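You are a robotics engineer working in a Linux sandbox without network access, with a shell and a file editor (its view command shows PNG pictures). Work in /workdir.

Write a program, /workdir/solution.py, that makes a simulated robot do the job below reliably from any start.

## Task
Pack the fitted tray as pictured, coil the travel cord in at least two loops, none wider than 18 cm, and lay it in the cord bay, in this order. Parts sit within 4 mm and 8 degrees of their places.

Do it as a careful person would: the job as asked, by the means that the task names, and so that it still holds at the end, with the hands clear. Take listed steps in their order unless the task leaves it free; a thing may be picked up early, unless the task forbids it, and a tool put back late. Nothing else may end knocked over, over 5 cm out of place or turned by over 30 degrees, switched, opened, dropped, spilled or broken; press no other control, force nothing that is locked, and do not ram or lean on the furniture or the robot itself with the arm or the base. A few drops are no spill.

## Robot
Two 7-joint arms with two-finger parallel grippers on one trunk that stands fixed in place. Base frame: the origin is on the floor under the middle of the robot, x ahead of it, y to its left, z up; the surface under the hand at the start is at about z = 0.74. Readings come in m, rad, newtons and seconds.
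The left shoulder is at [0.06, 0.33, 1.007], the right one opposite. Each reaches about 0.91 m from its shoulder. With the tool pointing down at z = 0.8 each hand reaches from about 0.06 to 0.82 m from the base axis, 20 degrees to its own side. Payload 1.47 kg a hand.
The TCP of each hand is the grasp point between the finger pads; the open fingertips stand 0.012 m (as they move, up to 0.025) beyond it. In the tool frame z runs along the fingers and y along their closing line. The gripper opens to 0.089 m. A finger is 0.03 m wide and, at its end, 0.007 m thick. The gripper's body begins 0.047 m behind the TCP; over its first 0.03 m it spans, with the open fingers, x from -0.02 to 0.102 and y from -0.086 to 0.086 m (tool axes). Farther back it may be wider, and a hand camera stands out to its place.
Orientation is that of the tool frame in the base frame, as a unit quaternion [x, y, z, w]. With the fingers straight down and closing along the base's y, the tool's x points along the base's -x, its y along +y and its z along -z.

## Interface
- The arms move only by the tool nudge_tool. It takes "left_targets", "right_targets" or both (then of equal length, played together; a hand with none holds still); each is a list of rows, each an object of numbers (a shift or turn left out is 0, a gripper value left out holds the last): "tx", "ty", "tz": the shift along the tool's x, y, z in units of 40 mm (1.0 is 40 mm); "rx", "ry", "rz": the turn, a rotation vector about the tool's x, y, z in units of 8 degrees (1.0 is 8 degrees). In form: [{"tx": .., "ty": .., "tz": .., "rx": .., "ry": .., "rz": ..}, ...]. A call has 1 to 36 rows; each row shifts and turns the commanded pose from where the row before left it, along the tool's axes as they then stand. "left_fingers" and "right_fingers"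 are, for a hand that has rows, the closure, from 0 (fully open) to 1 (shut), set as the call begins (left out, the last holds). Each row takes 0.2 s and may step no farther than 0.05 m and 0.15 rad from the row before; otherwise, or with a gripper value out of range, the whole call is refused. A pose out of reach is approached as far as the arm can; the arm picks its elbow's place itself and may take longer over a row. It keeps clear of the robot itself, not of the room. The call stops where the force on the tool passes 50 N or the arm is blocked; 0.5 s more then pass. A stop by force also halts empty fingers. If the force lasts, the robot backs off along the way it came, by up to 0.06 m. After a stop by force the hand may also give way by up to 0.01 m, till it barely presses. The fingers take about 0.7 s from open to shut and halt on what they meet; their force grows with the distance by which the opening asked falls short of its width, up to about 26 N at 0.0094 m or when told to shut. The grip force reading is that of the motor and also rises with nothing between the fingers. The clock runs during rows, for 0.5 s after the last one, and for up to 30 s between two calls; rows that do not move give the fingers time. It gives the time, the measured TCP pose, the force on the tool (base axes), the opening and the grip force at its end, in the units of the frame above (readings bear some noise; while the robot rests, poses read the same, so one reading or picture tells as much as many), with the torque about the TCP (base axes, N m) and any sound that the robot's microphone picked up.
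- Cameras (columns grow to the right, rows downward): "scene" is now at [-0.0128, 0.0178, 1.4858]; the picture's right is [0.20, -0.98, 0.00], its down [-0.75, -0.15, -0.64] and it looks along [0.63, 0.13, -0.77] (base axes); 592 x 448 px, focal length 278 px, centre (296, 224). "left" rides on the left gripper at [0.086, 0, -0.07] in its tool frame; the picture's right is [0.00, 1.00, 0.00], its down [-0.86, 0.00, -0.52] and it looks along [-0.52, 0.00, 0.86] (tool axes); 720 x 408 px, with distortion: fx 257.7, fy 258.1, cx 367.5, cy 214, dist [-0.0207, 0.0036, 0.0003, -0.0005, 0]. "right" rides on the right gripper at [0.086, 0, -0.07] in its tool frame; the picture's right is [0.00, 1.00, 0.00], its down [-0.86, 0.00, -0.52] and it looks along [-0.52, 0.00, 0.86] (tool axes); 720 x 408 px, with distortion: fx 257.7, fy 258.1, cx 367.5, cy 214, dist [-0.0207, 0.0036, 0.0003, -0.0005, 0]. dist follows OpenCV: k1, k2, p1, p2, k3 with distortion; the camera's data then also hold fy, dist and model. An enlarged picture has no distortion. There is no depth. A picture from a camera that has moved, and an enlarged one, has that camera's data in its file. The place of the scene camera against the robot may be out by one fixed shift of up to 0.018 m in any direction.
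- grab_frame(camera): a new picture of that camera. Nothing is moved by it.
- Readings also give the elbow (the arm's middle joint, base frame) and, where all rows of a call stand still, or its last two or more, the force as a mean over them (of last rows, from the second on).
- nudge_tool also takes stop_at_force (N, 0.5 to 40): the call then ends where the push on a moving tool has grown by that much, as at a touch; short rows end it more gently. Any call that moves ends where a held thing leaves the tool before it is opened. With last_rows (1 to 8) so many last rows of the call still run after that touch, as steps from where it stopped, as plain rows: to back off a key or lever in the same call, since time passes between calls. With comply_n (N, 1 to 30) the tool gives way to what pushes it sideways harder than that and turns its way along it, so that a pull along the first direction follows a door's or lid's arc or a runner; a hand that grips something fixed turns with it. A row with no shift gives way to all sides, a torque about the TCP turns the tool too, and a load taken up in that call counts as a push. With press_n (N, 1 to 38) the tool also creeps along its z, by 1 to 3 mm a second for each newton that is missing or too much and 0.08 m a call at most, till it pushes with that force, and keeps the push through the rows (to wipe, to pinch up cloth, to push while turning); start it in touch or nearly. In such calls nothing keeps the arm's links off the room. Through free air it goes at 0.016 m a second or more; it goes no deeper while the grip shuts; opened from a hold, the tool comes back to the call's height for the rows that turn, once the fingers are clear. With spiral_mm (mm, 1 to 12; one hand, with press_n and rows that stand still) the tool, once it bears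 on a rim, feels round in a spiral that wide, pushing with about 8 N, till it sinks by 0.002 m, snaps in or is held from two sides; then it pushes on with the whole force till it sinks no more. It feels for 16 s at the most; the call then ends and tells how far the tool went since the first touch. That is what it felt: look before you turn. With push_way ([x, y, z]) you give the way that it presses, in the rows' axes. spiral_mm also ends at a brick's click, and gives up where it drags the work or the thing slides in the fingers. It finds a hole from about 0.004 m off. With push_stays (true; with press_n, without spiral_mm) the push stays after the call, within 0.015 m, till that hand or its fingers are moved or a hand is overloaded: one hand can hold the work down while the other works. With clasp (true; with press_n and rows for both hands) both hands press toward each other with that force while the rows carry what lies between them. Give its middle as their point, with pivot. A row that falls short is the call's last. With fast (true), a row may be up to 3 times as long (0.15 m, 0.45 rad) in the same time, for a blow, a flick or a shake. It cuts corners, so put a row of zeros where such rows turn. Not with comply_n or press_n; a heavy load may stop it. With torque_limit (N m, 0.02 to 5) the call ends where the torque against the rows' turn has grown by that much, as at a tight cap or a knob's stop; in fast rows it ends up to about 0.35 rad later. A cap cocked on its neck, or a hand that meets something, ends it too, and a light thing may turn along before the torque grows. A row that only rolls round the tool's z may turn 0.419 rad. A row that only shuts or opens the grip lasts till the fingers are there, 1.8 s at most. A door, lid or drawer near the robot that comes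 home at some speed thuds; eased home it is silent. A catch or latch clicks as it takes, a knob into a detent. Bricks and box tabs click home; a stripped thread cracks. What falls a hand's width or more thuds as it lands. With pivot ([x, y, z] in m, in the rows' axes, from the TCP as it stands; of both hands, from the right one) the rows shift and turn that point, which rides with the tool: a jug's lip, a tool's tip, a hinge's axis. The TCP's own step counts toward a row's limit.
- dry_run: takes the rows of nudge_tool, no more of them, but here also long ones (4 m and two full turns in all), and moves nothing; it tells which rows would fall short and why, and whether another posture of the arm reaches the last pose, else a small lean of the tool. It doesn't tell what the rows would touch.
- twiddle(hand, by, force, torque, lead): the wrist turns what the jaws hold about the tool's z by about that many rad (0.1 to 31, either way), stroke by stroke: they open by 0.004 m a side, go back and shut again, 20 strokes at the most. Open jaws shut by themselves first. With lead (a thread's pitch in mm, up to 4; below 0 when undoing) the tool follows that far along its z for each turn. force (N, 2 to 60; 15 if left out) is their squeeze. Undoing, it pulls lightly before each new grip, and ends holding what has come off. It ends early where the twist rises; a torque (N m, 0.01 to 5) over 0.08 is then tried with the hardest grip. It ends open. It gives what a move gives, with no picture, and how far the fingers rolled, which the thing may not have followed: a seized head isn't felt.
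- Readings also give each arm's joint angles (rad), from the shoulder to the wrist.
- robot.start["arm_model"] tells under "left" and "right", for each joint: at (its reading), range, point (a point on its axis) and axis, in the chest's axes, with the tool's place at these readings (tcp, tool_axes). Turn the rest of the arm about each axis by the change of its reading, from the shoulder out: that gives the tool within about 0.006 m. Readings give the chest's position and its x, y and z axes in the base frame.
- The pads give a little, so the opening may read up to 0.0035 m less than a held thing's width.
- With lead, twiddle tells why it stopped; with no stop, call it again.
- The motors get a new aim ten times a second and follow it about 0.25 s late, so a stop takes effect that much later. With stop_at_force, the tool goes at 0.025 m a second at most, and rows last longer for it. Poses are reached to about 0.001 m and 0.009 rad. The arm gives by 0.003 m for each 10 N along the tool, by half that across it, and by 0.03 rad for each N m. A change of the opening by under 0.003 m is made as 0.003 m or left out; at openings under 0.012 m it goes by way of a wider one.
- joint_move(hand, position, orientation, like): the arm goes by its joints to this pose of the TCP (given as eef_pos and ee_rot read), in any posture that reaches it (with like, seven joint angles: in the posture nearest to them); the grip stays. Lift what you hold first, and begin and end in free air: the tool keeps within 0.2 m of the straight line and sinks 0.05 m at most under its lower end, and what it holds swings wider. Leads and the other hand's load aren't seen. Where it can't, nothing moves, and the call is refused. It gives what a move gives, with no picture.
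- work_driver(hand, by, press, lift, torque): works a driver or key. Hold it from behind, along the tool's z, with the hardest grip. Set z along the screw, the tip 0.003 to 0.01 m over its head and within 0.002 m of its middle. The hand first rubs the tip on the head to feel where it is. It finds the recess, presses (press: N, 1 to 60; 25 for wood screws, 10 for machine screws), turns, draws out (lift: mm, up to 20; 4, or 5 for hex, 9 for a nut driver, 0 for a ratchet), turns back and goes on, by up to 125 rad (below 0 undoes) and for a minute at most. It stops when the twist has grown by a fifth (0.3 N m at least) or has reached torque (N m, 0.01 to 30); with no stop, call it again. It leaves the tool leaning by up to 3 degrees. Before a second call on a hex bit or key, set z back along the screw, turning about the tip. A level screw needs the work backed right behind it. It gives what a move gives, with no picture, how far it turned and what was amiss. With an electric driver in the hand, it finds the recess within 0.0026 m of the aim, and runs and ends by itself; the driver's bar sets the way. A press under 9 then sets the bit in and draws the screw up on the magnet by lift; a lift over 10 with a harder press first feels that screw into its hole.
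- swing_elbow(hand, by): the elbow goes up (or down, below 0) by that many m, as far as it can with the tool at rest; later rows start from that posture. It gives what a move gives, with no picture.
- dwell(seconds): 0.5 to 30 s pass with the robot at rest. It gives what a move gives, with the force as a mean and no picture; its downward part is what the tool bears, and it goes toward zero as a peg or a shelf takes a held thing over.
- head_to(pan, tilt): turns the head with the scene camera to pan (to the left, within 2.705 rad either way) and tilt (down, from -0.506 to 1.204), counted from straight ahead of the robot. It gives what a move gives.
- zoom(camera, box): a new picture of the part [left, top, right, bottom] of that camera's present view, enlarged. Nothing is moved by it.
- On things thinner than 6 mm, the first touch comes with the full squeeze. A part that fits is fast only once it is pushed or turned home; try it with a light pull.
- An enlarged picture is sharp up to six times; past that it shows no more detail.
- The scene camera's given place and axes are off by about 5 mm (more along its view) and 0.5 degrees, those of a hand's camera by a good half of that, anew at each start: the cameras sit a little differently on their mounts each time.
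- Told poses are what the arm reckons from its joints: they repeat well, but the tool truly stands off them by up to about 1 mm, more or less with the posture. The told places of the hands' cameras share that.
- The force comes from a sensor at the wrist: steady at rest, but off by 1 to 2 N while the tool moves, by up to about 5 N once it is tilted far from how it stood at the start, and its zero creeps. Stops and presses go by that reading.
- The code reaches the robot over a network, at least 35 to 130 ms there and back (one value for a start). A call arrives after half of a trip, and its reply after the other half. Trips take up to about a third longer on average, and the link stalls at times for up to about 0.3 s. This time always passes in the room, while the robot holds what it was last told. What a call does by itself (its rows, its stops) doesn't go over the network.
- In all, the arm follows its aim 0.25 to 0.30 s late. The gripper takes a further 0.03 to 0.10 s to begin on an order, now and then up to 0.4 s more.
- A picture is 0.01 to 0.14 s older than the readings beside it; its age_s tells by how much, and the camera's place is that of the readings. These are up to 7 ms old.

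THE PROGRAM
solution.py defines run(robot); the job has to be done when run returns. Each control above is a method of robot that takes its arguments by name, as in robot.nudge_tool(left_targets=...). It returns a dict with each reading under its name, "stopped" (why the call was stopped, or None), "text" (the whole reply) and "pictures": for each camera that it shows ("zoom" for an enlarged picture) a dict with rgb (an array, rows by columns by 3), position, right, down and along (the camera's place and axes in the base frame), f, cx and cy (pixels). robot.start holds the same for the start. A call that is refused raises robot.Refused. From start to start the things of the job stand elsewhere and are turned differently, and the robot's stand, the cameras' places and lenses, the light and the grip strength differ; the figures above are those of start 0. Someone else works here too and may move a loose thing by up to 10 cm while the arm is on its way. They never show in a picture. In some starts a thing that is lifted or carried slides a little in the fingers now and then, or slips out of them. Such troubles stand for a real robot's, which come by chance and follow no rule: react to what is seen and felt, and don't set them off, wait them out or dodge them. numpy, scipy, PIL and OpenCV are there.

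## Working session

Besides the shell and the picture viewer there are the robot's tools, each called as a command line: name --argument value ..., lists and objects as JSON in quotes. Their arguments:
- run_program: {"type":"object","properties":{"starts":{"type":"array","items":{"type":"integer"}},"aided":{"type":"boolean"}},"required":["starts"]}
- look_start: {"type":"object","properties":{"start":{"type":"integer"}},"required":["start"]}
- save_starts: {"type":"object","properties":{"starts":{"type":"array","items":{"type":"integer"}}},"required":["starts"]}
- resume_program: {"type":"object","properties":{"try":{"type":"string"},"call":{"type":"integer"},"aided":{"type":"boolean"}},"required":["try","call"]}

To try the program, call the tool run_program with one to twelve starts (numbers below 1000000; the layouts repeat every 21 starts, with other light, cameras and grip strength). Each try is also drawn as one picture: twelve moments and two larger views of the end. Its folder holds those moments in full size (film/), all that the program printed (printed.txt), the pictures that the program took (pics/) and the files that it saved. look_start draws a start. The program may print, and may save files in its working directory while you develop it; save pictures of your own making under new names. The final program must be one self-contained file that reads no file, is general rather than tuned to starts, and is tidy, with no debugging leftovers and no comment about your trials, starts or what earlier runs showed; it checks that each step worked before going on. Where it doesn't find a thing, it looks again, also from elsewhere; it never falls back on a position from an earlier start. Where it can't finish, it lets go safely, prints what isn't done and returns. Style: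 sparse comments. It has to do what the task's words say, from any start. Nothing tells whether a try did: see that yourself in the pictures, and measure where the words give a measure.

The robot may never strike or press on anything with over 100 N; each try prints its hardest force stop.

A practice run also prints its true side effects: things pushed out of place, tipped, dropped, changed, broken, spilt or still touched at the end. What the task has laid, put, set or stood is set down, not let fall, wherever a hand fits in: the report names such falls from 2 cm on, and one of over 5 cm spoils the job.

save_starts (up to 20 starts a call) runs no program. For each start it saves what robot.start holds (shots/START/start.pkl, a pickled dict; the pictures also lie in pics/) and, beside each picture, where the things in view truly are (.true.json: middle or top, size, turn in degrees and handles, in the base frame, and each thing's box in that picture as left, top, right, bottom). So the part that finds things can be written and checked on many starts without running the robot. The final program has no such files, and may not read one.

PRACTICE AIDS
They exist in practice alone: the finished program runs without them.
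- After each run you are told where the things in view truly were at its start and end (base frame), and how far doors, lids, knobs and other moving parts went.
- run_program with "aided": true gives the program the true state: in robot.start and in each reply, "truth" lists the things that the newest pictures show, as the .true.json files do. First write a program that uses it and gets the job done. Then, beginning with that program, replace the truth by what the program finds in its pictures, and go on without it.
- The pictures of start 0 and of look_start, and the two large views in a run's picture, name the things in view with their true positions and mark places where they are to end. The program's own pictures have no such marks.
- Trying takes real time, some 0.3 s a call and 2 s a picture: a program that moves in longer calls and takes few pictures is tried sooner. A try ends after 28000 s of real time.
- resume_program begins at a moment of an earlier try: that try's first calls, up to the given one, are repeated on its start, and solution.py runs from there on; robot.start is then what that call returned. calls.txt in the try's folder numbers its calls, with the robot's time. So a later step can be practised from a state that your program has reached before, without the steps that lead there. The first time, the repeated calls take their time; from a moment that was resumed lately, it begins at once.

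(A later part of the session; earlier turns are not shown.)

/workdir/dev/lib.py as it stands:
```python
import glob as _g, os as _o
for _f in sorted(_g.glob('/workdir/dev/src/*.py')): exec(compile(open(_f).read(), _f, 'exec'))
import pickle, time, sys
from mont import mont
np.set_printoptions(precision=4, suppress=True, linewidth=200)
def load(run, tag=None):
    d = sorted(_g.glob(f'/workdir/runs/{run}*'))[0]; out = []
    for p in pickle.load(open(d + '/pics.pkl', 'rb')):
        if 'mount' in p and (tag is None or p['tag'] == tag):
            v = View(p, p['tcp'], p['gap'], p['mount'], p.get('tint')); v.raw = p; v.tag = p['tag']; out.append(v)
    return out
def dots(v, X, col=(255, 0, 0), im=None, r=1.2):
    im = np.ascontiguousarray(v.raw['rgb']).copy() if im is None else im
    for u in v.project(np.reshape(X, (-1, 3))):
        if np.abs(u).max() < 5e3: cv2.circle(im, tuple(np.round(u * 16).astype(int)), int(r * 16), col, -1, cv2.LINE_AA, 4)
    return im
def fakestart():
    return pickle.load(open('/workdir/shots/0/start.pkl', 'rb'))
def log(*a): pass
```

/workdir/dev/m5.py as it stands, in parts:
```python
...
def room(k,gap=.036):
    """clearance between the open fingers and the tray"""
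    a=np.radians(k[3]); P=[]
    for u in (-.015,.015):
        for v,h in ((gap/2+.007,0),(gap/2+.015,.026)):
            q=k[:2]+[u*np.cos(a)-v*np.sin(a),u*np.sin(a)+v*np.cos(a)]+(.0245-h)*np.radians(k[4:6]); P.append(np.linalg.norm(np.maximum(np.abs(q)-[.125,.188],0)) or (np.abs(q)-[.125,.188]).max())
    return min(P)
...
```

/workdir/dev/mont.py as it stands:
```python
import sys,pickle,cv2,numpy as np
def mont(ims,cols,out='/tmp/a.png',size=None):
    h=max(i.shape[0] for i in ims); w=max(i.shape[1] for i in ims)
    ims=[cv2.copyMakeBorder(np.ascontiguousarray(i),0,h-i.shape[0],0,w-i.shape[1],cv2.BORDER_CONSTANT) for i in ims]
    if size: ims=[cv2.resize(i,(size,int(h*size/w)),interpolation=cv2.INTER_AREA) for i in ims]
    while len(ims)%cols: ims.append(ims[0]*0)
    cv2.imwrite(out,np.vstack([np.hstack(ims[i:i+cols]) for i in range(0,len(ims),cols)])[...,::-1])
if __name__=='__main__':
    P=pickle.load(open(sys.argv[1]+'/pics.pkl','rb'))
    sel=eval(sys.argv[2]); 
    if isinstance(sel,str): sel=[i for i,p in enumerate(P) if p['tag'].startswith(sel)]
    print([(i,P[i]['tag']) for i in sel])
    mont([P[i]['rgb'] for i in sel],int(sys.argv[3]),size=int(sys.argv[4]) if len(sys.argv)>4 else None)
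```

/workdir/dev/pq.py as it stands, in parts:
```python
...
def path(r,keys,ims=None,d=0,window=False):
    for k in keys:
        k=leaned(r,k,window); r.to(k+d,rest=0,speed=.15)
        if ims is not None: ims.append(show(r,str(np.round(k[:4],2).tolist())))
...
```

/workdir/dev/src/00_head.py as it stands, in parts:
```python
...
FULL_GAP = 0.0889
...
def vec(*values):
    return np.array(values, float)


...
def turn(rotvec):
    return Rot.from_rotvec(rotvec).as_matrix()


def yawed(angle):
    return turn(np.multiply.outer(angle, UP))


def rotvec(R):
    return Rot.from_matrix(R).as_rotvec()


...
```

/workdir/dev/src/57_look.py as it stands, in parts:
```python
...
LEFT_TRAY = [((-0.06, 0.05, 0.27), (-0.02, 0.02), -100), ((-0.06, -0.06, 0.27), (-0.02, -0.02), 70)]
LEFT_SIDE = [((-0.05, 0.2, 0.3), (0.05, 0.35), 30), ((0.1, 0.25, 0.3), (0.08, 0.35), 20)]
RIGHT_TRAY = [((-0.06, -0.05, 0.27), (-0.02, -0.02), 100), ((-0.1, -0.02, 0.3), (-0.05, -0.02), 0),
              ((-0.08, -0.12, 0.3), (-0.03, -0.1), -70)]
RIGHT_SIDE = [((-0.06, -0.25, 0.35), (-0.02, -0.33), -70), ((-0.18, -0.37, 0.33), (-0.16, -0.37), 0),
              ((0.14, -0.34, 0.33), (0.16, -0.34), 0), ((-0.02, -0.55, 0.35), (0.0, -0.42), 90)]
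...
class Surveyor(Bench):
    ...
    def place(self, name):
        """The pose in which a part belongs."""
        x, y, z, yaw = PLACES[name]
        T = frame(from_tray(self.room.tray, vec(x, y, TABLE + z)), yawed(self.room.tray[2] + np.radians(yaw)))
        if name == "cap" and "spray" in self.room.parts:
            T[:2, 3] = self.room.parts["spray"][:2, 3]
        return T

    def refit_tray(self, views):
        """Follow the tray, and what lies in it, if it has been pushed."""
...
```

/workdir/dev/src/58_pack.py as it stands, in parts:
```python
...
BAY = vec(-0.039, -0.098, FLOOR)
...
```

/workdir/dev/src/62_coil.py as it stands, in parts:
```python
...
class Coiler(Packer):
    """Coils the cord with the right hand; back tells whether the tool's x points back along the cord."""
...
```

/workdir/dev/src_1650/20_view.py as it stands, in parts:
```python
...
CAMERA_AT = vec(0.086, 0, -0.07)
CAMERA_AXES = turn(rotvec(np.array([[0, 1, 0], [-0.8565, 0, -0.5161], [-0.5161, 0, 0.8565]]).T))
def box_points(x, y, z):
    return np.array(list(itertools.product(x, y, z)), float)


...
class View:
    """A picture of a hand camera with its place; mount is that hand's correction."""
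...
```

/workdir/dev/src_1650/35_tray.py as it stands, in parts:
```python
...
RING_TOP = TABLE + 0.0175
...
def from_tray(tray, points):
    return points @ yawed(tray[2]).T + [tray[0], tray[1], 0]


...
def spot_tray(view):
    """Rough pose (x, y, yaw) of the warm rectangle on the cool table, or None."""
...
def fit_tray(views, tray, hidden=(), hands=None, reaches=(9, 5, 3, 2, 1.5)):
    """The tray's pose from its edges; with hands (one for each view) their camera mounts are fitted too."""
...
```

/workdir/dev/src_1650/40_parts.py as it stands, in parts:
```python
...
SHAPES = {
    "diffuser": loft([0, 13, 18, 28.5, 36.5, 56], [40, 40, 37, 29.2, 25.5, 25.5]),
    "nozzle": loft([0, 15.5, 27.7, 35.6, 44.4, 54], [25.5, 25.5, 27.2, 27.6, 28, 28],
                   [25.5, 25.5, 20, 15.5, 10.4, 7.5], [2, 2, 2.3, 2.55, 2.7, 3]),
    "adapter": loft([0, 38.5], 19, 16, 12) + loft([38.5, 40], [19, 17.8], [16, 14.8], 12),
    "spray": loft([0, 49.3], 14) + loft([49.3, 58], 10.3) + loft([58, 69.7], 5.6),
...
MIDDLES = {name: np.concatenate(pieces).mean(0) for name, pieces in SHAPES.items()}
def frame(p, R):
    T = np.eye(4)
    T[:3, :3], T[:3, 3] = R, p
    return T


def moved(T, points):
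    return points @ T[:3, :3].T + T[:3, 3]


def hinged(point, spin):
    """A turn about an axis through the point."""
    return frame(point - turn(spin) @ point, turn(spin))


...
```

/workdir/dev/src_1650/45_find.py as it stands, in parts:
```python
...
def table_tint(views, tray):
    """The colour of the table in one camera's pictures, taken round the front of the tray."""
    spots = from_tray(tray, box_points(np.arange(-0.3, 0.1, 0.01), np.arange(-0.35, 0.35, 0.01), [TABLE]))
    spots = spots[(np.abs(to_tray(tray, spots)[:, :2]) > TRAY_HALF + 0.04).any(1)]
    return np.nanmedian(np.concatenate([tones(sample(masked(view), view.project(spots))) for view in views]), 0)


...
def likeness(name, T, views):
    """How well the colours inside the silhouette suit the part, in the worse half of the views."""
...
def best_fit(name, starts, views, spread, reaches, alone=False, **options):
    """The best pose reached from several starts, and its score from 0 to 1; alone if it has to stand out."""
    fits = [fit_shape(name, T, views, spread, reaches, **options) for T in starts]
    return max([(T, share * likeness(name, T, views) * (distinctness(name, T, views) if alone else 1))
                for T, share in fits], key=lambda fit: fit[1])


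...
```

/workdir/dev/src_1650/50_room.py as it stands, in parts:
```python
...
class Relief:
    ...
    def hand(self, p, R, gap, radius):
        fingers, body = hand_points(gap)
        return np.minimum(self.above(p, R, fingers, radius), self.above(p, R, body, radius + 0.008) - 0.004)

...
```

View /workdir/runs/066_start74/film.png

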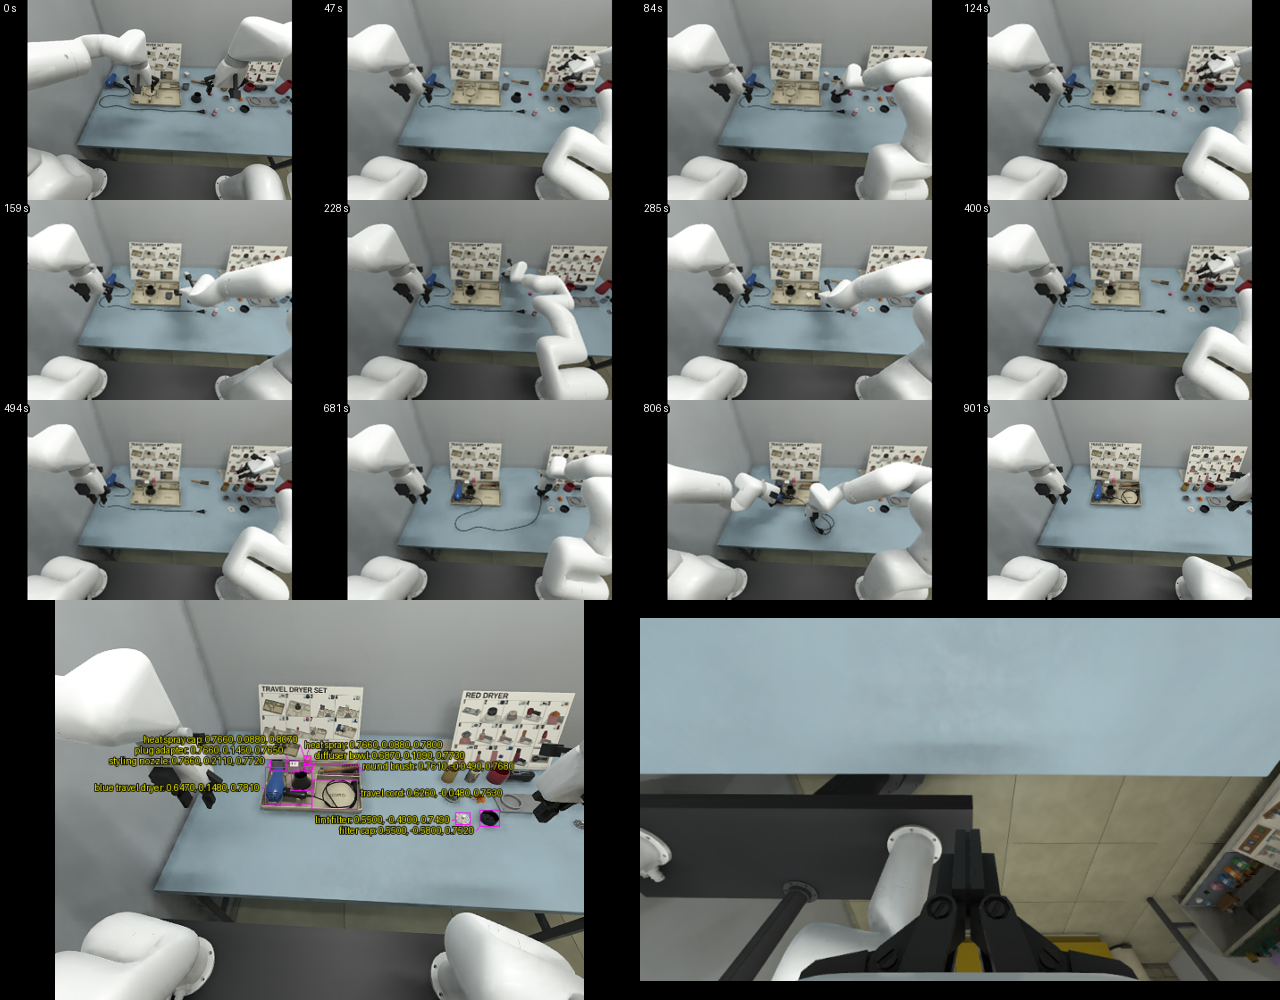

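```bash
cd /workdir && cat > dev/t_q.py <<'EOF'
import sys,glob,cv2,numpy as np; sys.path.insert(0,'/workdir/dev')
from mont import mont
ims=[]
for item in sys.argv[1].split():
    run,idx=item.split(':'); fs=sorted(glob.glob(f'/workdir/runs/{run}/pics/*.png'),key=lambda f:int(f.split('/')[-1].split('_')[0]))
    for i in eval('np.r_['+idx.replace('~',':')+']'):
        im=cv2.imread(fs[i])[...,::-1].copy(); cv2.putText(im,f'{run[-2:]} {i%len(fs)} {fs[i].split("/")[-1][:-4]}',(5,25),0,.8,(255,0,0),2); ims.append(im)
mont(ims,int(sys.argv[2]),size=int(sys.argv[3]))
EOF
python3 dev/t_q.py "066_start74:76~92,-8~0" 4 480; sed -n 219,306p solution.py; sed -n 1046,1172p solution.py
```

```text
CAMERA_AT = vec(0.086, 0, -0.07)
CAMERA_AXES = turn(rotvec(np.array([[0, 1, 0], [-0.8565, 0, -0.5161], [-0.5161, 0, 0.8565]]).T))


def box_points(x, y, z):
    return np.array(list(itertools.product(x, y, z)), float)


def gripper_pieces(gap):
    """Convex pieces that cover the gripper, in tool axes."""
    tip, half = tip_depth(gap), gap / 2
    pieces = [box_points((-0.02, 0.03), (-0.06, 0.06), (-0.065, -0.047))]
    for sign in (-1, 1):
        pad = box_points((-0.016, 0.016), (half - 0.001, half + 0.008), (tip - 0.045, tip + 0.001))
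        back = box_points((-0.016, 0.016), (half, half + 0.017), (tip - 0.045, tip - 0.02))
        lever = box_points((-0.016, 0.018), (0.005, half * 0.6 + 0.055), (-0.06, -0.05))
        pieces += [np.r_[pad, back] * [1, sign, 1], np.r_[back[::2], lever] * [1, sign, 1]]
    return pieces


def hand_pieces(gap):
    """The same for the whole hand with its camera."""
    ring = yawed(np.arange(12) * np.pi / 6)[:, :, 0]
    palm = np.r_[box_points((-0.02, 0.02), (-0.04, 0.04), [-0.047]), 0.046 * ring - 0.125 * UP, 0.046 * ring - 0.2 * UP]
    bracket = np.r_[box_points((0.08, 0.095), (-0.007, 0.007), [-0.085]), box_points([0.03], (-0.007, 0.007), (-0.11, -0.125))]
    return [*gripper_pieces(gap), palm, bracket, box_points((0.075, 0.105), (-0.016, 0.016), (-0.065, -0.095))]


class View:
    """A picture of a hand camera with its place; mount is that hand's correction."""

    def __init__(self, picture, tcp, gap, mount, tint=None):
        self.rgb = cv2.GaussianBlur(np.asarray(picture["rgb"], np.float32), (0, 0), 0.7)
        self.f, self.centre = picture["f"], vec(picture["cx"], picture["cy"]) - 0.5
        self.told = turn(rotvec(np.array([picture["right"], picture["down"], picture["along"]]).T))
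        self.tcp, self.gap, self.tool = tcp, gap, self.told @ CAMERA_AXES.T
        self.tint, self.paints = tint, None
        self.place(mount)

    def place(self, mount):
        self.p = self.tcp + self.tool @ CAMERA_AT + self.told @ mount[:3]
        self.axes = self.told @ turn(mount[3:])

    def project(self, X):
        c = (X - self.p) @ self.axes
        return self.centre + self.f * c[..., :2] / np.maximum(c[..., 2:], 1e-3)

    def scale(self, X):
        """Pixels per metre at this point."""
        return self.f / np.linalg.norm(X - self.p)

    def on_plane(self, uv, z):
        ray = np.concatenate([(uv - self.centre) / self.f, np.ones_like(uv[..., :1])], -1) @ self.axes.T
        return self.p + ray * (z - self.p[2]) / np.minimum(ray[..., 2:], -1e-3)

    def cover(self, pieces):
        mask = np.zeros(self.rgb.shape[:2], np.uint8)
        for piece in pieces:
            hull = cv2.convexHull(np.clip(self.project(piece), -2e4, 2e4).astype(np.float32))
            cv2.fillConvexPoly(mask, (hull * 8).round().astype(np.int32), 1, shift=3)
        return mask > 0

    def gripper(self):
        return self.cover([self.tcp + piece @ self.tool.T for piece in gripper_pieces(self.gap)])


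def sample(image, uv, outside=np.nan):
    """Interpolated values of an image at any array of pixel places."""
    flat = np.asarray(uv, np.float32).reshape(-1, 2)
    grid = np.r_[flat, np.zeros((1024 - len(flat) % 1024, 2), np.float32)].reshape(-1, 1024, 2)
    values = cv2.remap(image, grid, None, cv2.INTER_LINEAR, borderMode=cv2.BORDER_CONSTANT,
                       borderValue=(outside,) * 4)
    return values.reshape(-1, *image.shape[2:])[:len(flat)].reshape(*uv.shape[:-1], *image.shape[2:])


def disc(radius):
    return cv2.getStructuringElement(cv2.MORPH_ELLIPSE, (2 * int(round(radius)) + 1,) * 2)


def viewpoint(eye, target, facing=0.0):
    """The tool pose at which its camera looks from eye at target, the picture's top toward facing."""
    along = unit(target - eye)
    right = unit(np.cross(along, yawed(facing)[:, 0] + 0.3 * UP))
    R = np.array([right, np.cross(along, right), along]).T @ CAMERA_AXES.T
    return eye - R @ CAMERA_AT, R


# ---------------------------------------------------------------- fitting models to edges
        spots = box_points(np.arange(0.25, 1.05, 0.005), np.arange(-0.7, 0.6, 0.005), [TABLE])
        inside = [np.abs(view.project(spots) / view.rgb.shape[1::-1] - 0.5).max(1) < 0.48 for view in views]
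        spots = spots[(np.sum(inside, 0) >= min(2, len(views))) & (Relief(self.room.walls * TALL).at(spots) == 0)]
        spots[self.room.on_tray(spots), 2] = FLOOR
        return spots

    def search(self, name, views, leads=()):
        """Look for a part anywhere in these views, and leaning near any of the leads."""
        spots = self.spots(views)
        for other, T in self.room.parts.items():
            if other != name:
                spots = spots[np.linalg.norm(spots[:, :2] - T[:2, 3], axis=1) > 0.02]
        low = Relief(self.room.seen).at(spots) < TABLE + 0.15
        falls = [None, *FALLS.get(name, [])] if name in self.upset else [None]
        fits = [find(name, views, some, fall) for some in (spots[low], spots[~low]) if len(some) for fall in falls]
        if name in self.upset:
            fits = [(T, closeness(name, T, views)) for T, _ in fits]
        fits = sorted(fits, key=lambda fit: -fit[1])[:3]
        if leads and (not fits or fits[0][1] < 0.72):
            leaning = [loosened(name, T, views) for T in [*leads, *[T for T, _ in fits]]]
            fits += [(T, closeness(name, T, views) - 0.06) for T in leaning]
        T, score = max(fits, key=lambda fit: fit[1], default=(None, 0))
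        self.room.parts.pop(name, None)
        if score > FOUND:
            self.room.parts[name] = by_slot(name, right_way_up(name, T, views) if leads else T, views)
            self.room.forget(name)
        return score > FOUND

    def examine(self, name):
        """Look at a part that may have fallen from all round."""
        room = self.room
        for _ in range(2):
            T = room.parts[name]
            middle = moved(T, MIDDLES[name])
            views = self.tour(self.left if middle[1] > room.tray[1] + 0.03 else self.right, middle, ALL_ROUND, 0.25)
            if room.on_tray(middle):
                self.refit_tray(views)
            if not self.search(name, views, [T]):
                return
            if np.linalg.norm(moved(room.parts[name], MIDDLES[name]) - middle) < 0.06:
                break
        self.upset.discard(name)

    def others(self, name):
        return [piece for other, T in self.room.parts.items() if other != name for piece in placed(other, T)]

    def confirm(self, name, views):
        """Fit a part anew near where it was last seen."""
        if name not in self.room.parts:
            return False
        T = self.room.parts[name]
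        spread = vec(0.004, 0.004, 0, 0, 0, 0.1 * (name in PERIODS or fallen(T)))
        above = RING_TOP if np.linalg.norm((T - self.place(name))[:2, 3]) < 0.01 else 0
        starts = [frame(shift, np.eye(3)) @ T for shift in np.r_[[vec(0, 0, 0)], box_points((-0.003, 0.003), (-0.003, 0.003), [0])]]
        fit, score = best_fit(name, starts, views, spread, (4, 2.5, 1.5, 1.5), above=above)
        colour = likeness(name, fit, views)
        there = colour > 0.2 and score > 0.55 * colour
        if there:
            self.room.parts[name] = by_slot(name, fit, views)
        return there

    def place(self, name):
        """The pose in which a part belongs."""
        x, y, z, yaw = PLACES[name]
        T = frame(from_tray(self.room.tray, vec(x, y, TABLE + z)), yawed(self.room.tray[2] + np.radians(yaw)))
        if name == "cap" and "spray" in self.room.parts:
            T[:2, 3] = self.room.parts["spray"][:2, 3]
        return T

    def refit_tray(self, views):
        """Follow the tray, and what lies in it, if it has been pushed."""
        room, hidden = self.room, self.others(None)
        tray, share = room.tray, 0
        for shift in np.r_[[vec(0, 0, 0)], box_points((-0.004, 0.004), (-0.004, 0.004), [0])]:
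            if share < 0.8:
                tray, share = max((tray, share), fit_tray(views, room.tray + shift, hidden, reaches=(3.9, 3, 2, 1.5)), key=lambda fit: fit[1])
        if share < 0.5:
            view, tray = self.overlook_tray()
            tray, share = fit_tray([view, *views, *self.tour(self.left, tray, LEFT_TRAY)], tray, hidden)
        if share > 0.5:
            change = frame(vec(*tray[:2], 0), yawed(tray[2] - room.tray[2])) @ frame(-vec(*room.tray[:2], 0), np.eye(3))
            if np.abs(tray - room.tray)[:2].max() > 0.0025:
                room.parts = {name: change @ T if room.on_tray(T[:3, 3]) else T for name, T in room.parts.items()}
            room.tray = tray

    def beside_tray(self, points):
        return to_tray(self.room.tray, points)[..., 1] < -TRAY_HALF[1]

    def review_loose(self):
        """Look again at everything to the right of the tray."""
        room = self.room
        views = self.tour(self.right, room.tray, RIGHT_SIDE)
        room.carve(views, self.beside_tray(CELLS))
        for name in [name for name, T in room.parts.items() if self.beside_tray(T[:3, 3])]:
            if self.confirm(name, views) or self.search(name, views):
                room.forget(name)

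    def review(self, name):
        """Look again at a part that is on or near the tray."""
        room = self.room
        middle = moved(room.parts[name], MIDDLES[name])
        if middle[1] > room.tray[1] + 0.2:
            views = self.tour(self.left, room.tray, LEFT_SIDE)
            if not self.confirm(name, views):
                self.search(name, views)
            return
        views = self.tour(self.left if middle[1] > room.tray[1] else self.right, middle, ROUND, 0.25)
        if room.on_tray(middle):
            self.refit_tray(views)
        if not self.confirm(name, views):
            self.upset.add(name)

    def locate(self, name):
        """The present pose of a part, from new pictures."""
        room = self.room
        if name in room.parts and name not in self.upset:
            self.review_loose() if self.beside_tray(room.parts[name][:3, 3]) else self.review(name)
        if name in room.parts and name in self.upset:
            self.examine(name)
        for hand, stops in ((self.right, RIGHT_SIDE), (self.right, RIGHT_TRAY), (self.right, FRONT), (self.left, LEFT_SIDE)):
            if name not in room.parts and self.search(name, self.tour(hand, room.tray, stops)) and name in self.upset:
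                self.examine(name)
        if name not in room.parts:
            self.upset.add(name)
            raise Trouble(f"the {name} is nowhere to be seen")
        return room.parts[name]
```

View /tmp/a.png

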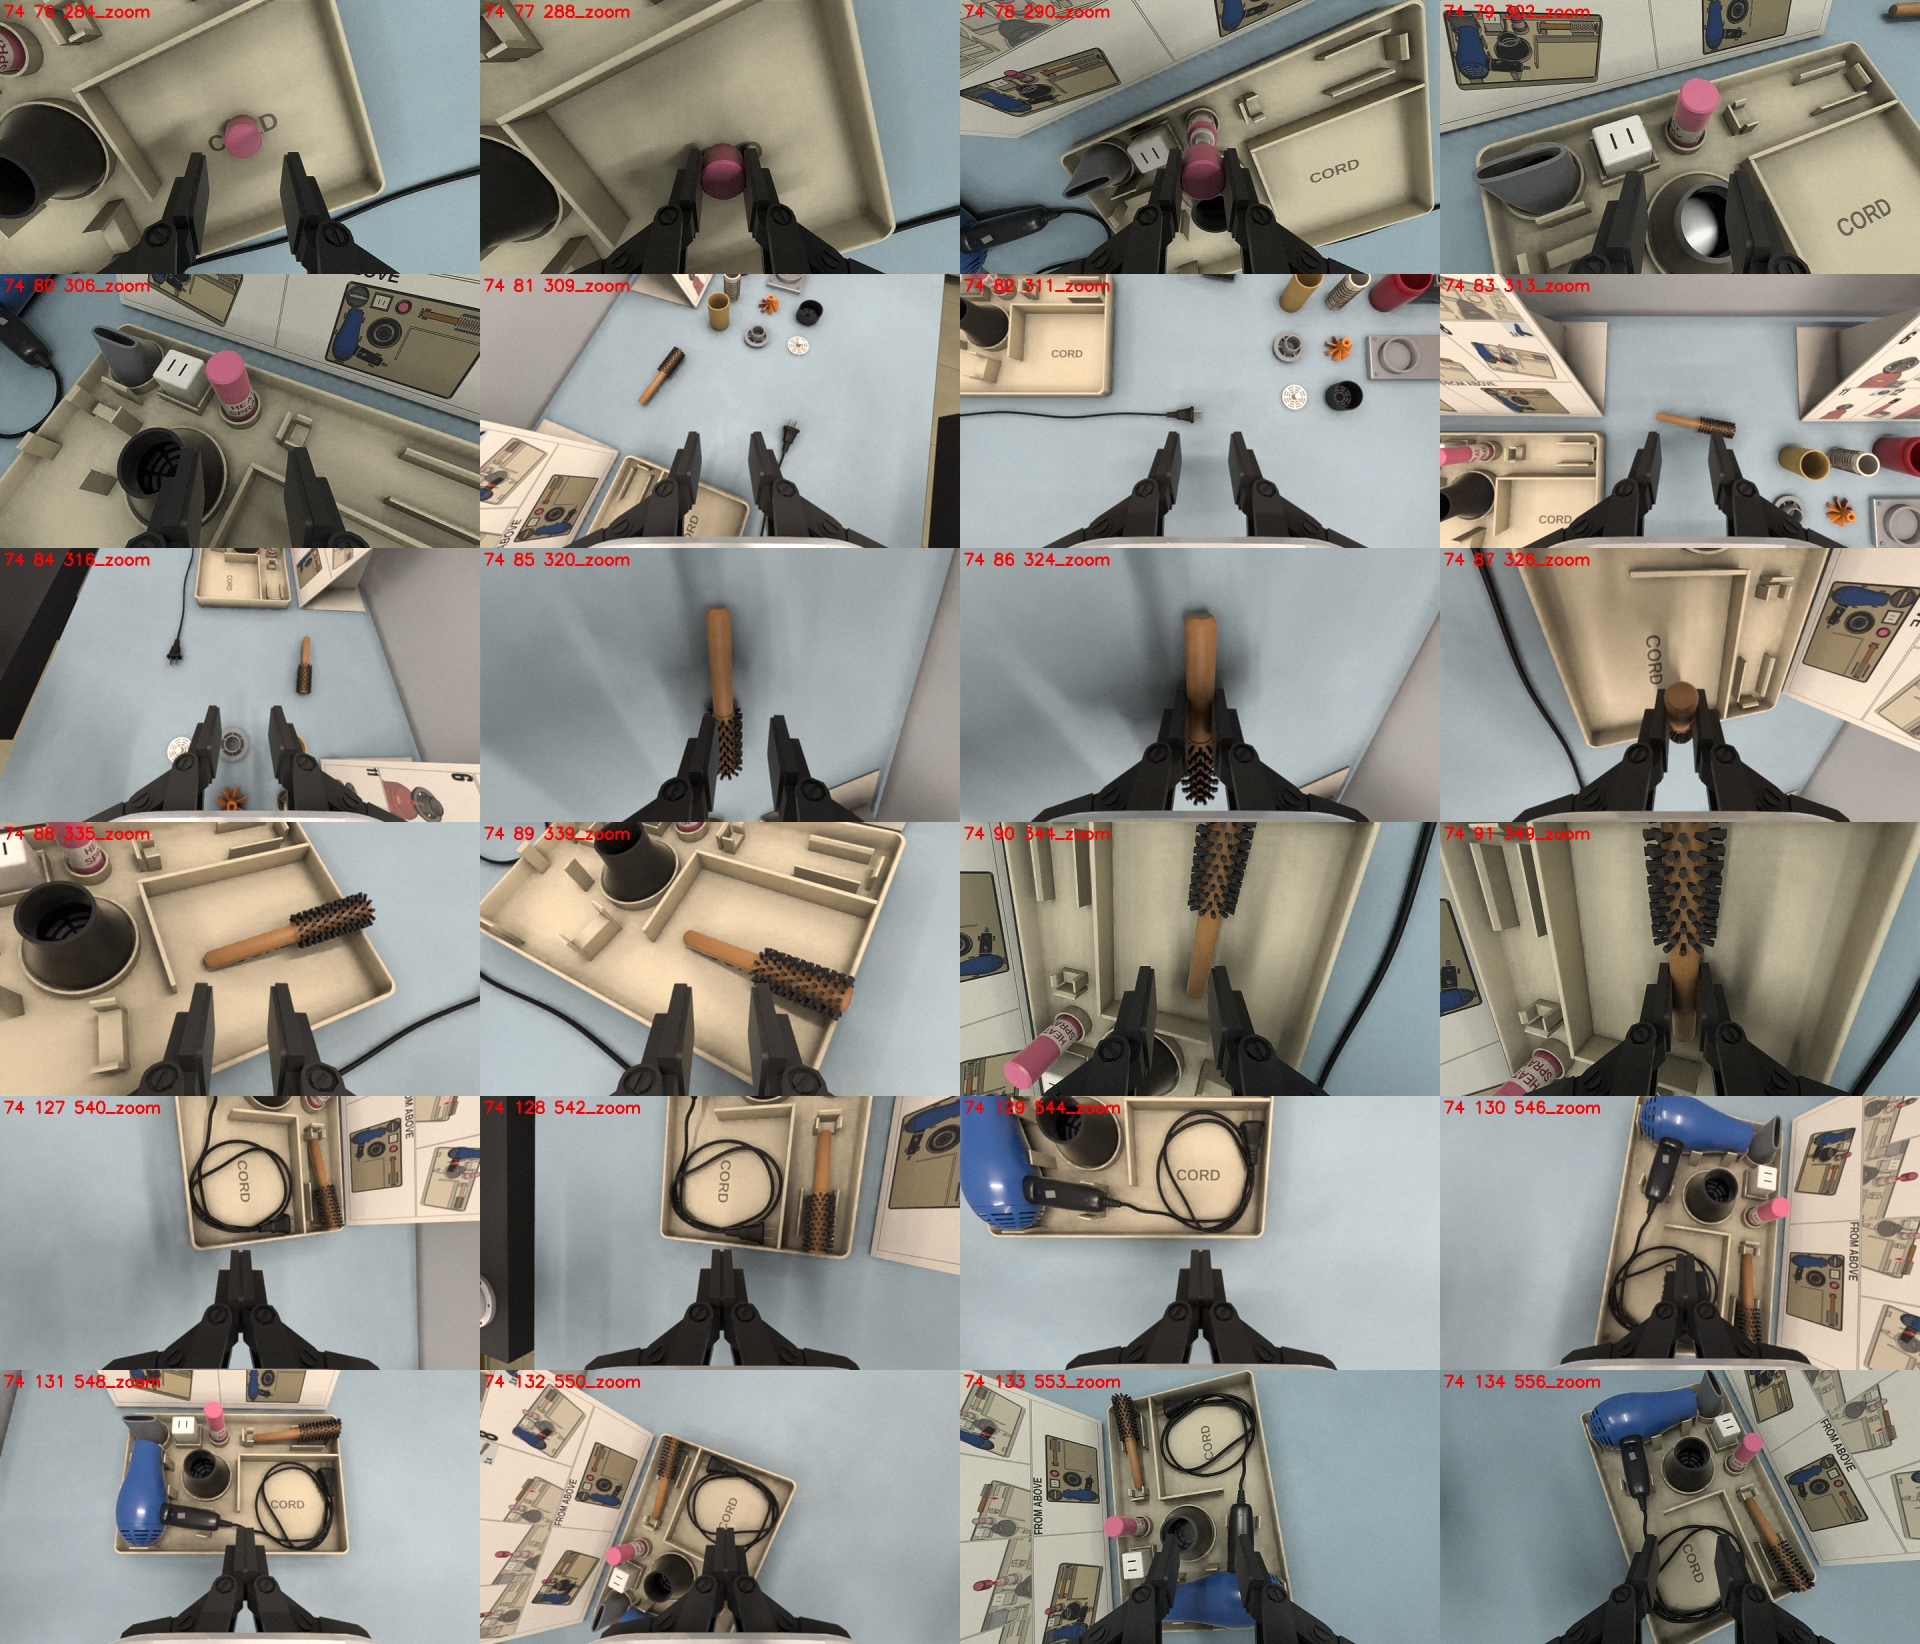

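```bash
cd /workdir && sed -n 75,108p dev/src/40_parts.py; sed -n 120,175p dev/src/45_find.py; grep -n "def look" -A28 dev/src/10_arm.py; python3 dev/t_q.py "066_start74:92~96 066_start71:-44~0:4,-2 066_start79:1" 4 480
```

```text
    return points[free], ways[free]


def fit_shape(name, T, views, spread, reaches, about=None, hidden=(), above=0):
    """The pose near T at which the shape's silhouette meets the edges, and the share that does.

    spread: how far it may shift (m) and turn (rad) along the axes of the frame about; reaches in mm."""
    about = frame(T[:3, 3], np.eye(3)) if about is None else about
    free = np.flatnonzero(spread)
    images = [masked(view, hidden) for view in views]
    inside = np.linalg.solve(about, T)

    def pose(x):
        change = np.zeros(6)
        change[free] = x
        return about @ frame(change[:3], turn(change[3:])) @ inside

    def gather(x, reach):
        marks, now = [], pose(x)
        for view, image in zip(views, images):
            scale = view.scale(now[:3, 3]) / 1000
            points, normals = outline(view, placed(name, now), max(2.5, 2 * scale))
            seen = np.isfinite(sample(image, view.project(points))[:, 0]) & (points[:, 2] > above)
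            if seen.sum() > 5:
                uv, normals = view.project(points[seen]), normals[seen]
                offsets = find_edges(image, uv, normals, max(1.5, reach * scale))
                marks.append((view, moved(np.linalg.inv(now), points[seen]), uv + offsets[:, None] * normals,
                              normals / max(scale, 0.7)))
        return lambda y: np.concatenate([np.zeros(0)] + [
            ((view.project(moved(pose(y), points)) - uv) * normals).sum(1) for view, points, uv, normals in marks])

    x, share = settle(np.zeros(len(free)), np.array(spread)[free], gather, reaches)
    return pose(x), share

        rated += [(score[i], near[i, 0], turned) for i in np.argsort(-score)[:150]]
    picks = []
    for _, spot, turned in sorted(rated, key=lambda entry: -entry[0]):
        alike = [np.abs(turned[:2, :2] - other[:2, :2]).max() for at, other in picks if np.abs(spot - at).max() < 0.025]
        if len(picks) < count and len(alike) < 2 and min(alike, default=1) > 0.6:
            picks.append((spot, turned))
    return [frame(spot, np.eye(3)) @ turned for spot, turned in picks]


def best_fit(name, starts, views, spread, reaches, alone=False, **options):
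    """The best pose reached from several starts, and its score from 0 to 1; alone if it has to stand out."""
    fits = [fit_shape(name, T, views, spread, reaches, **options) for T in starts]
    return max([(T, share * likeness(name, T, views) * (distinctness(name, T, views) if alone else 1))
                for T, share in fits], key=lambda fit: fit[1])


def closeness(name, T, views):
    """The score of a pose if each picture may be a little off; it tells like postures apart."""
    shares = np.array([fit_shape(name, T, [view], vec(0.003, 0.003, 0.003, 0, 0, 0), (3.5, 2.5, 1.5, 1.5))[1] for view in views])
    return shares.sum() / max((shares > 0).sum(), min(2, len(views))) * likeness(name, T, views) * distinctness(name, T, views)


def grounded(name, R, spot=(0, 0, 0)):
    """The pose of a part so turned that rests with its middle over the spot."""
    points = np.concatenate(SHAPES[name]) @ R.T
    return frame(spot - vec(*points.mean(0)[:2], points[:, 2].min()), R)


def fallen(T):
    return T[2, 2] < 0.85


def find(name, views, spots, fall=None):
    """The best pose of a part that rests at one of the spots, upright or after this fall, and its score."""
    rest = POSTURES.get(name, np.eye(4)) if fall is None else grounded(name, turn(np.radians(fall)))
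    period = PERIODS.get(name, 0.1) if fall is None else 2 * np.pi
    yaws = np.arange(0, period, np.pi / 16 if name in ("brush", "dryer", "plug", "spray") else np.pi / 8)
    spread = vec(0.01, 0.01, 0, 0, 0, 0.3 * (period > 1))
    starts = guesses(name, views, spots, [frame(0, yawed(yaw)) @ rest for yaw in yaws], 10 if period > 1 else 6)
    T, _ = best_fit(name, starts, views, spread, (7, 5, 3, 2), True)
    twists = {"nozzle": (0, -0.3, 0.3), "adapter": (0, np.pi / 2)}.get(name, (0,)) if fall is None else (0, np.pi, -0.4, 0.4)
    for _ in range(2):
        middle = moved(T, MIDDLES[name]) * [1, 1, 0]
        starts = [frame(middle + shift, yawed(twist)) @ frame(-middle, np.eye(3)) @ T
                  for twist in twists for shift in box_points((-0.002, 0.002), (-0.002, 0.002), [0])]
        T, score = best_fit(name, starts + [T], views, spread, (4, 2.5, 1.5, 1.5), True)
    return T, score


def loosened(name, T, views):
    """The best pose near T of a part that may lean on something."""
    for lean in (0.4, 0.3, 0.15):
        about = frame(moved(T, MIDDLES[name]), np.eye(3))
        axes = yawed(np.arange(6) * np.pi / 3)[:, :, 0]
        starts = [frame(0.015 * lean * UP, np.eye(3)) @ hinged(about[:3, 3], lean * axis) @ T for axis in axes]
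        if lean > 0.3:
139:    def look(self, point=None, size=0.1):
140-        """An undistorted picture: the whole view, or enlarged round a point."""
141-        box = [0, 0, 720, 408]
142-        if point is not None:
143-            c = ((point - self.p) @ self.R - CAMERA_AT) @ CAMERA_AXES
144-            half = np.clip(129 * size / c[2], 34, 204) * vec(720 / 408, 1)
145-            middle = np.clip(vec(367, 214) + 258 * c[:2] / c[2], half, vec(720, 408) - half)
146-            box = np.r_[middle - half, middle + half].round().astype(int).tolist()
147-        picture = self.link.call("zoom", camera=self.side, box=box)["pictures"]["zoom"]
148-        return View(picture, self.p, self.gap, self.mount, self.tint)
149-
150-Traceback (most recent call last):
  File "/workdir/dev/t_q.py", line 5, in <module>
    run,idx=item.split(':'); fs=sorted(glob.glob(f'/workdir/runs/{run}/pics/*.png'),key=lambda f:int(f.split('/')[-1].split('_')[0]))
    ^^^^^^^
ValueError: too many values to unpack (expected 2)
```

View /tmp/a.png

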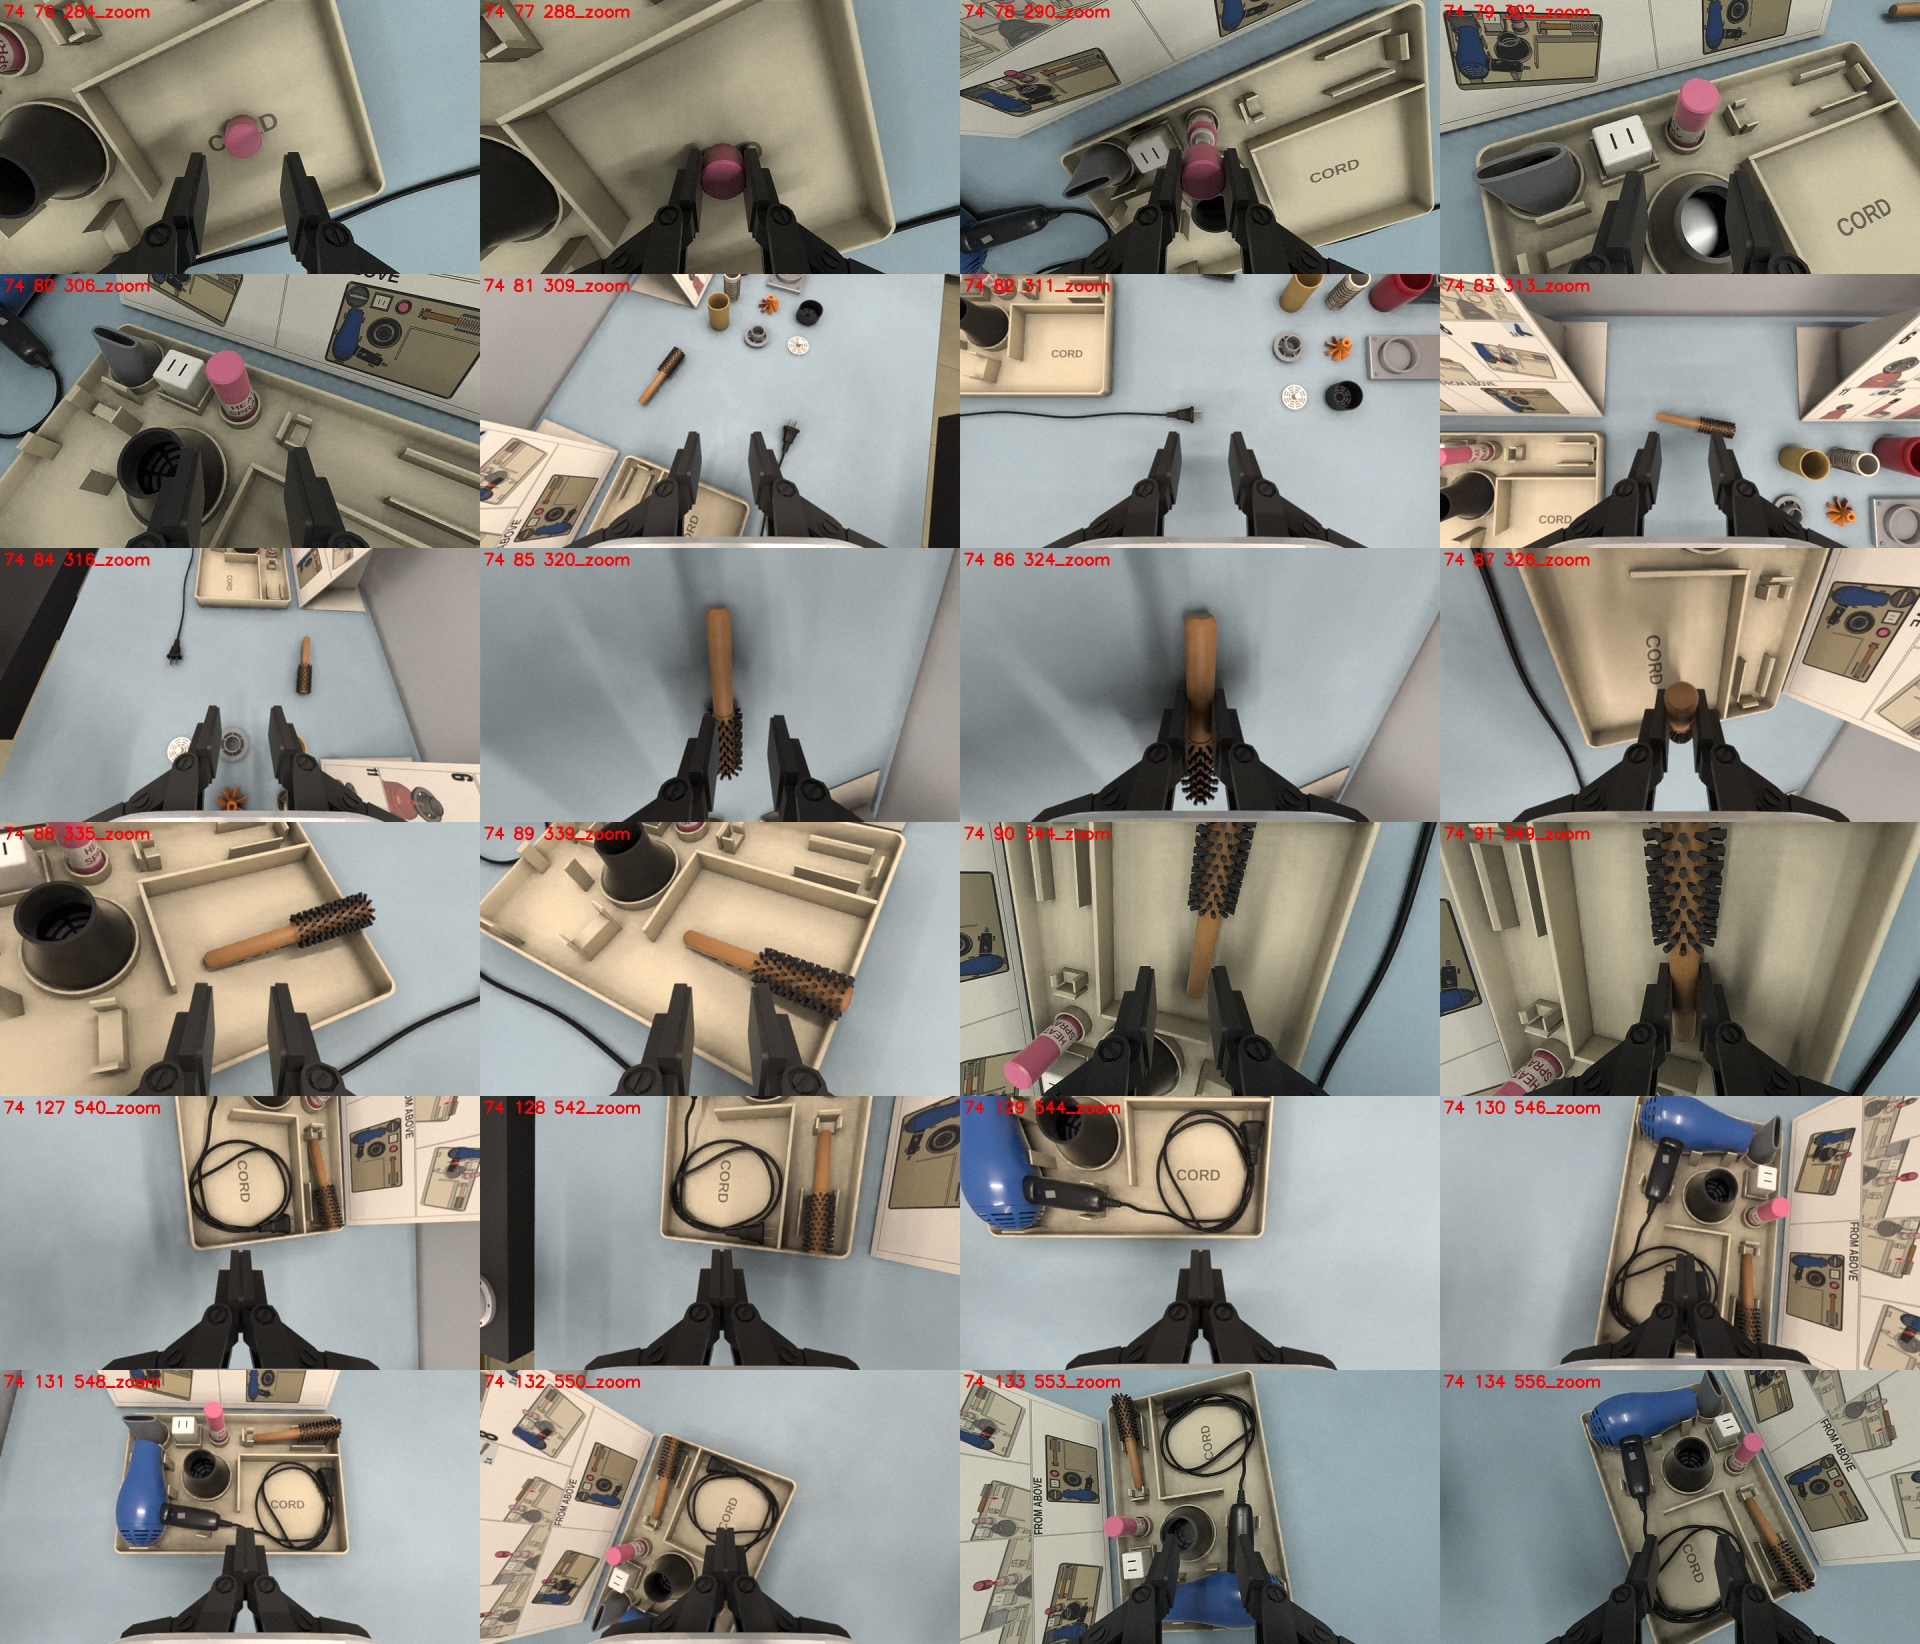

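```bash
cd /workdir && sed -i "s/run,idx=item.split(':')/run,idx=item.split(':',1)/" dev/t_q.py && cat > dev/t_raw.py <<'EOF'
from lib import *
import json,glob
class Rb: start=fakestart()
def raw(run):
    fs=sorted(glob.glob(f'/workdir/runs/{run}/pics/*_zoom.png'),key=lambda f:int(f.split('/')[-1].split('_')[0]))
    b=Coiler(Rb)
    def view(i,hand,gap=0.0):
        p=json.load(open(fs[i][:-3]+'json')); p['rgb']=cv2.imread(fs[i])[...,::-1].copy()
        told=turn(rotvec(np.array([p['right'],p['down'],p['along']]).T))
        v=View(p,np.array(p['position'])-told@CAMERA_AXES.T@CAMERA_AT,gap,hand.mount,hand.tint); v.raw=p; return v
    nl=1+len(LEFT_TRAY)+len(LEFT_SIDE); n=nl+len(RIGHT_TRAY)+len(RIGHT_SIDE)
    hands=[b.left]*nl+[b.right]*(n-nl); vs=[view(i,h,FULL_GAP) for i,h in enumerate(hands)]
    tray=fit_tray(vs[:1],spot_tray(vs[0]))[0]
    b.room.tray,share=fit_tray(vs,tray,hands=hands)
    for h in b.hands: h.tint=table_tint([v for v,o in zip(vs,hands) if o is h],b.room.tray)
    print(run,b.room.tray,share,len(fs))
    return b,view
EOF
cat > dev/t_b1.py <<'EOF'
from t_raw import *
def probe(b,vs,T,label):
    b.room.parts['brush']=T
    t=time.time()
    above = RING_TOP if np.linalg.norm((T - b.place('brush'))[:2, 3]) < 0.01 else 0
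    starts = [frame(shift, np.eye(3)) @ T for shift in np.r_[[vec(0, 0, 0)], box_points((-0.003, 0.003), (-0.003, 0.003), [0])]]
    fit, score = best_fit('brush', starts, vs, vec(0.004, 0.004, 0, 0, 0, 0.1), (4, 2.5, 1.5, 1.5), above=above)
    print(label,'flat',(np.linalg.solve(T,fit))[:3,3]*1000,round(score,2),round(likeness('brush',fit,vs),2))
    starts=[T@frame(vec(s,0,0),np.eye(3))@hinged(vec(-.073*np.sign(a),0,.0155),vec(0,-a,0)) for s,a in ((0,0),(.008,.12),(.016,.12),(.024,.12),(-.008,-.08),(-.016,-.08))]
    for S in starts:
        fit,score=best_fit('brush',[S],vs,vec(.004,.004,.004,0,.08,.1),(5,3,2,1.5,1.5),about=frame(moved(T,MIDDLES['brush']),T[:3,:3]),above=above)
        L=np.linalg.solve(T,fit); print('    ',(moved(L,MIDDLES['brush'])-MIDDLES['brush'])*1000,np.degrees(rotvec(L[:3,:3])).round(1),round(score,2),round(likeness('brush',fit,vs),2))
b,view=raw('066_start74')
print(MIDDLES['brush'],RING_TOP,[ (p.min(0),p.max(0)) for p in SHAPES['brush']])
vs=[view(i,b.right) for i in (130,131)]+[view(i,b.left,.04) for i in (132,133,134)]
b.refit_tray(vs); probe(b,vs,b.place('brush'),'end')
vs=[view(i,b.right,.024) for i in (88,89)]
probe(b,vs,frame(from_tray(b.room.tray,BAY),yawed(-np.pi/2)),'bay')
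b,view=raw('066_start72')
vs=[view(i,b.right) for i in (-5,-4)]+[view(i,b.left,.04) for i in (-3,-2,-1)]
b.refit_tray(vs); probe(b,vs,b.place('brush'),'end')
EOF
python3 dev/t_b1.py;  python3 dev/t_q.py "066_start74:92~96 066_start71:-46~0:4" 4 480
```

```text
066_start74 [ 0.6761  0.061  -0.0002] 0.9276795005202914 132
[-0.0217 -0.      0.0155] 0.7575 [(array([-0.075 , -0.008 ,  0.0075]), array([-0.071 ,  0.008 ,  0.0235])), (array([-0.071 , -0.008 ,  0.0075]), array([0.007 , 0.008 , 0.0235])), (array([ 0.007 , -0.0157, -0.0002]), array([0.073 , 0.0157, 0.0312]))]Traceback (most recent call last):
  File "/workdir/dev/t_b1.py", line 15, in <module>
    vs=[view(i,b.right) for i in (130,131)]+[view(i,b.left,.04) for i in (132,133,134)]
                                             ~~~~^^^^^^^^^^^^^^
  File "/workdir/dev/t_raw.py", line 8, in view
    p=json.load(open(fs[i][:-3]+'json')); p['rgb']=cv2.imread(fs[i])[...,::-1].copy()
                     ~~^^^
IndexError: list index out of range
```

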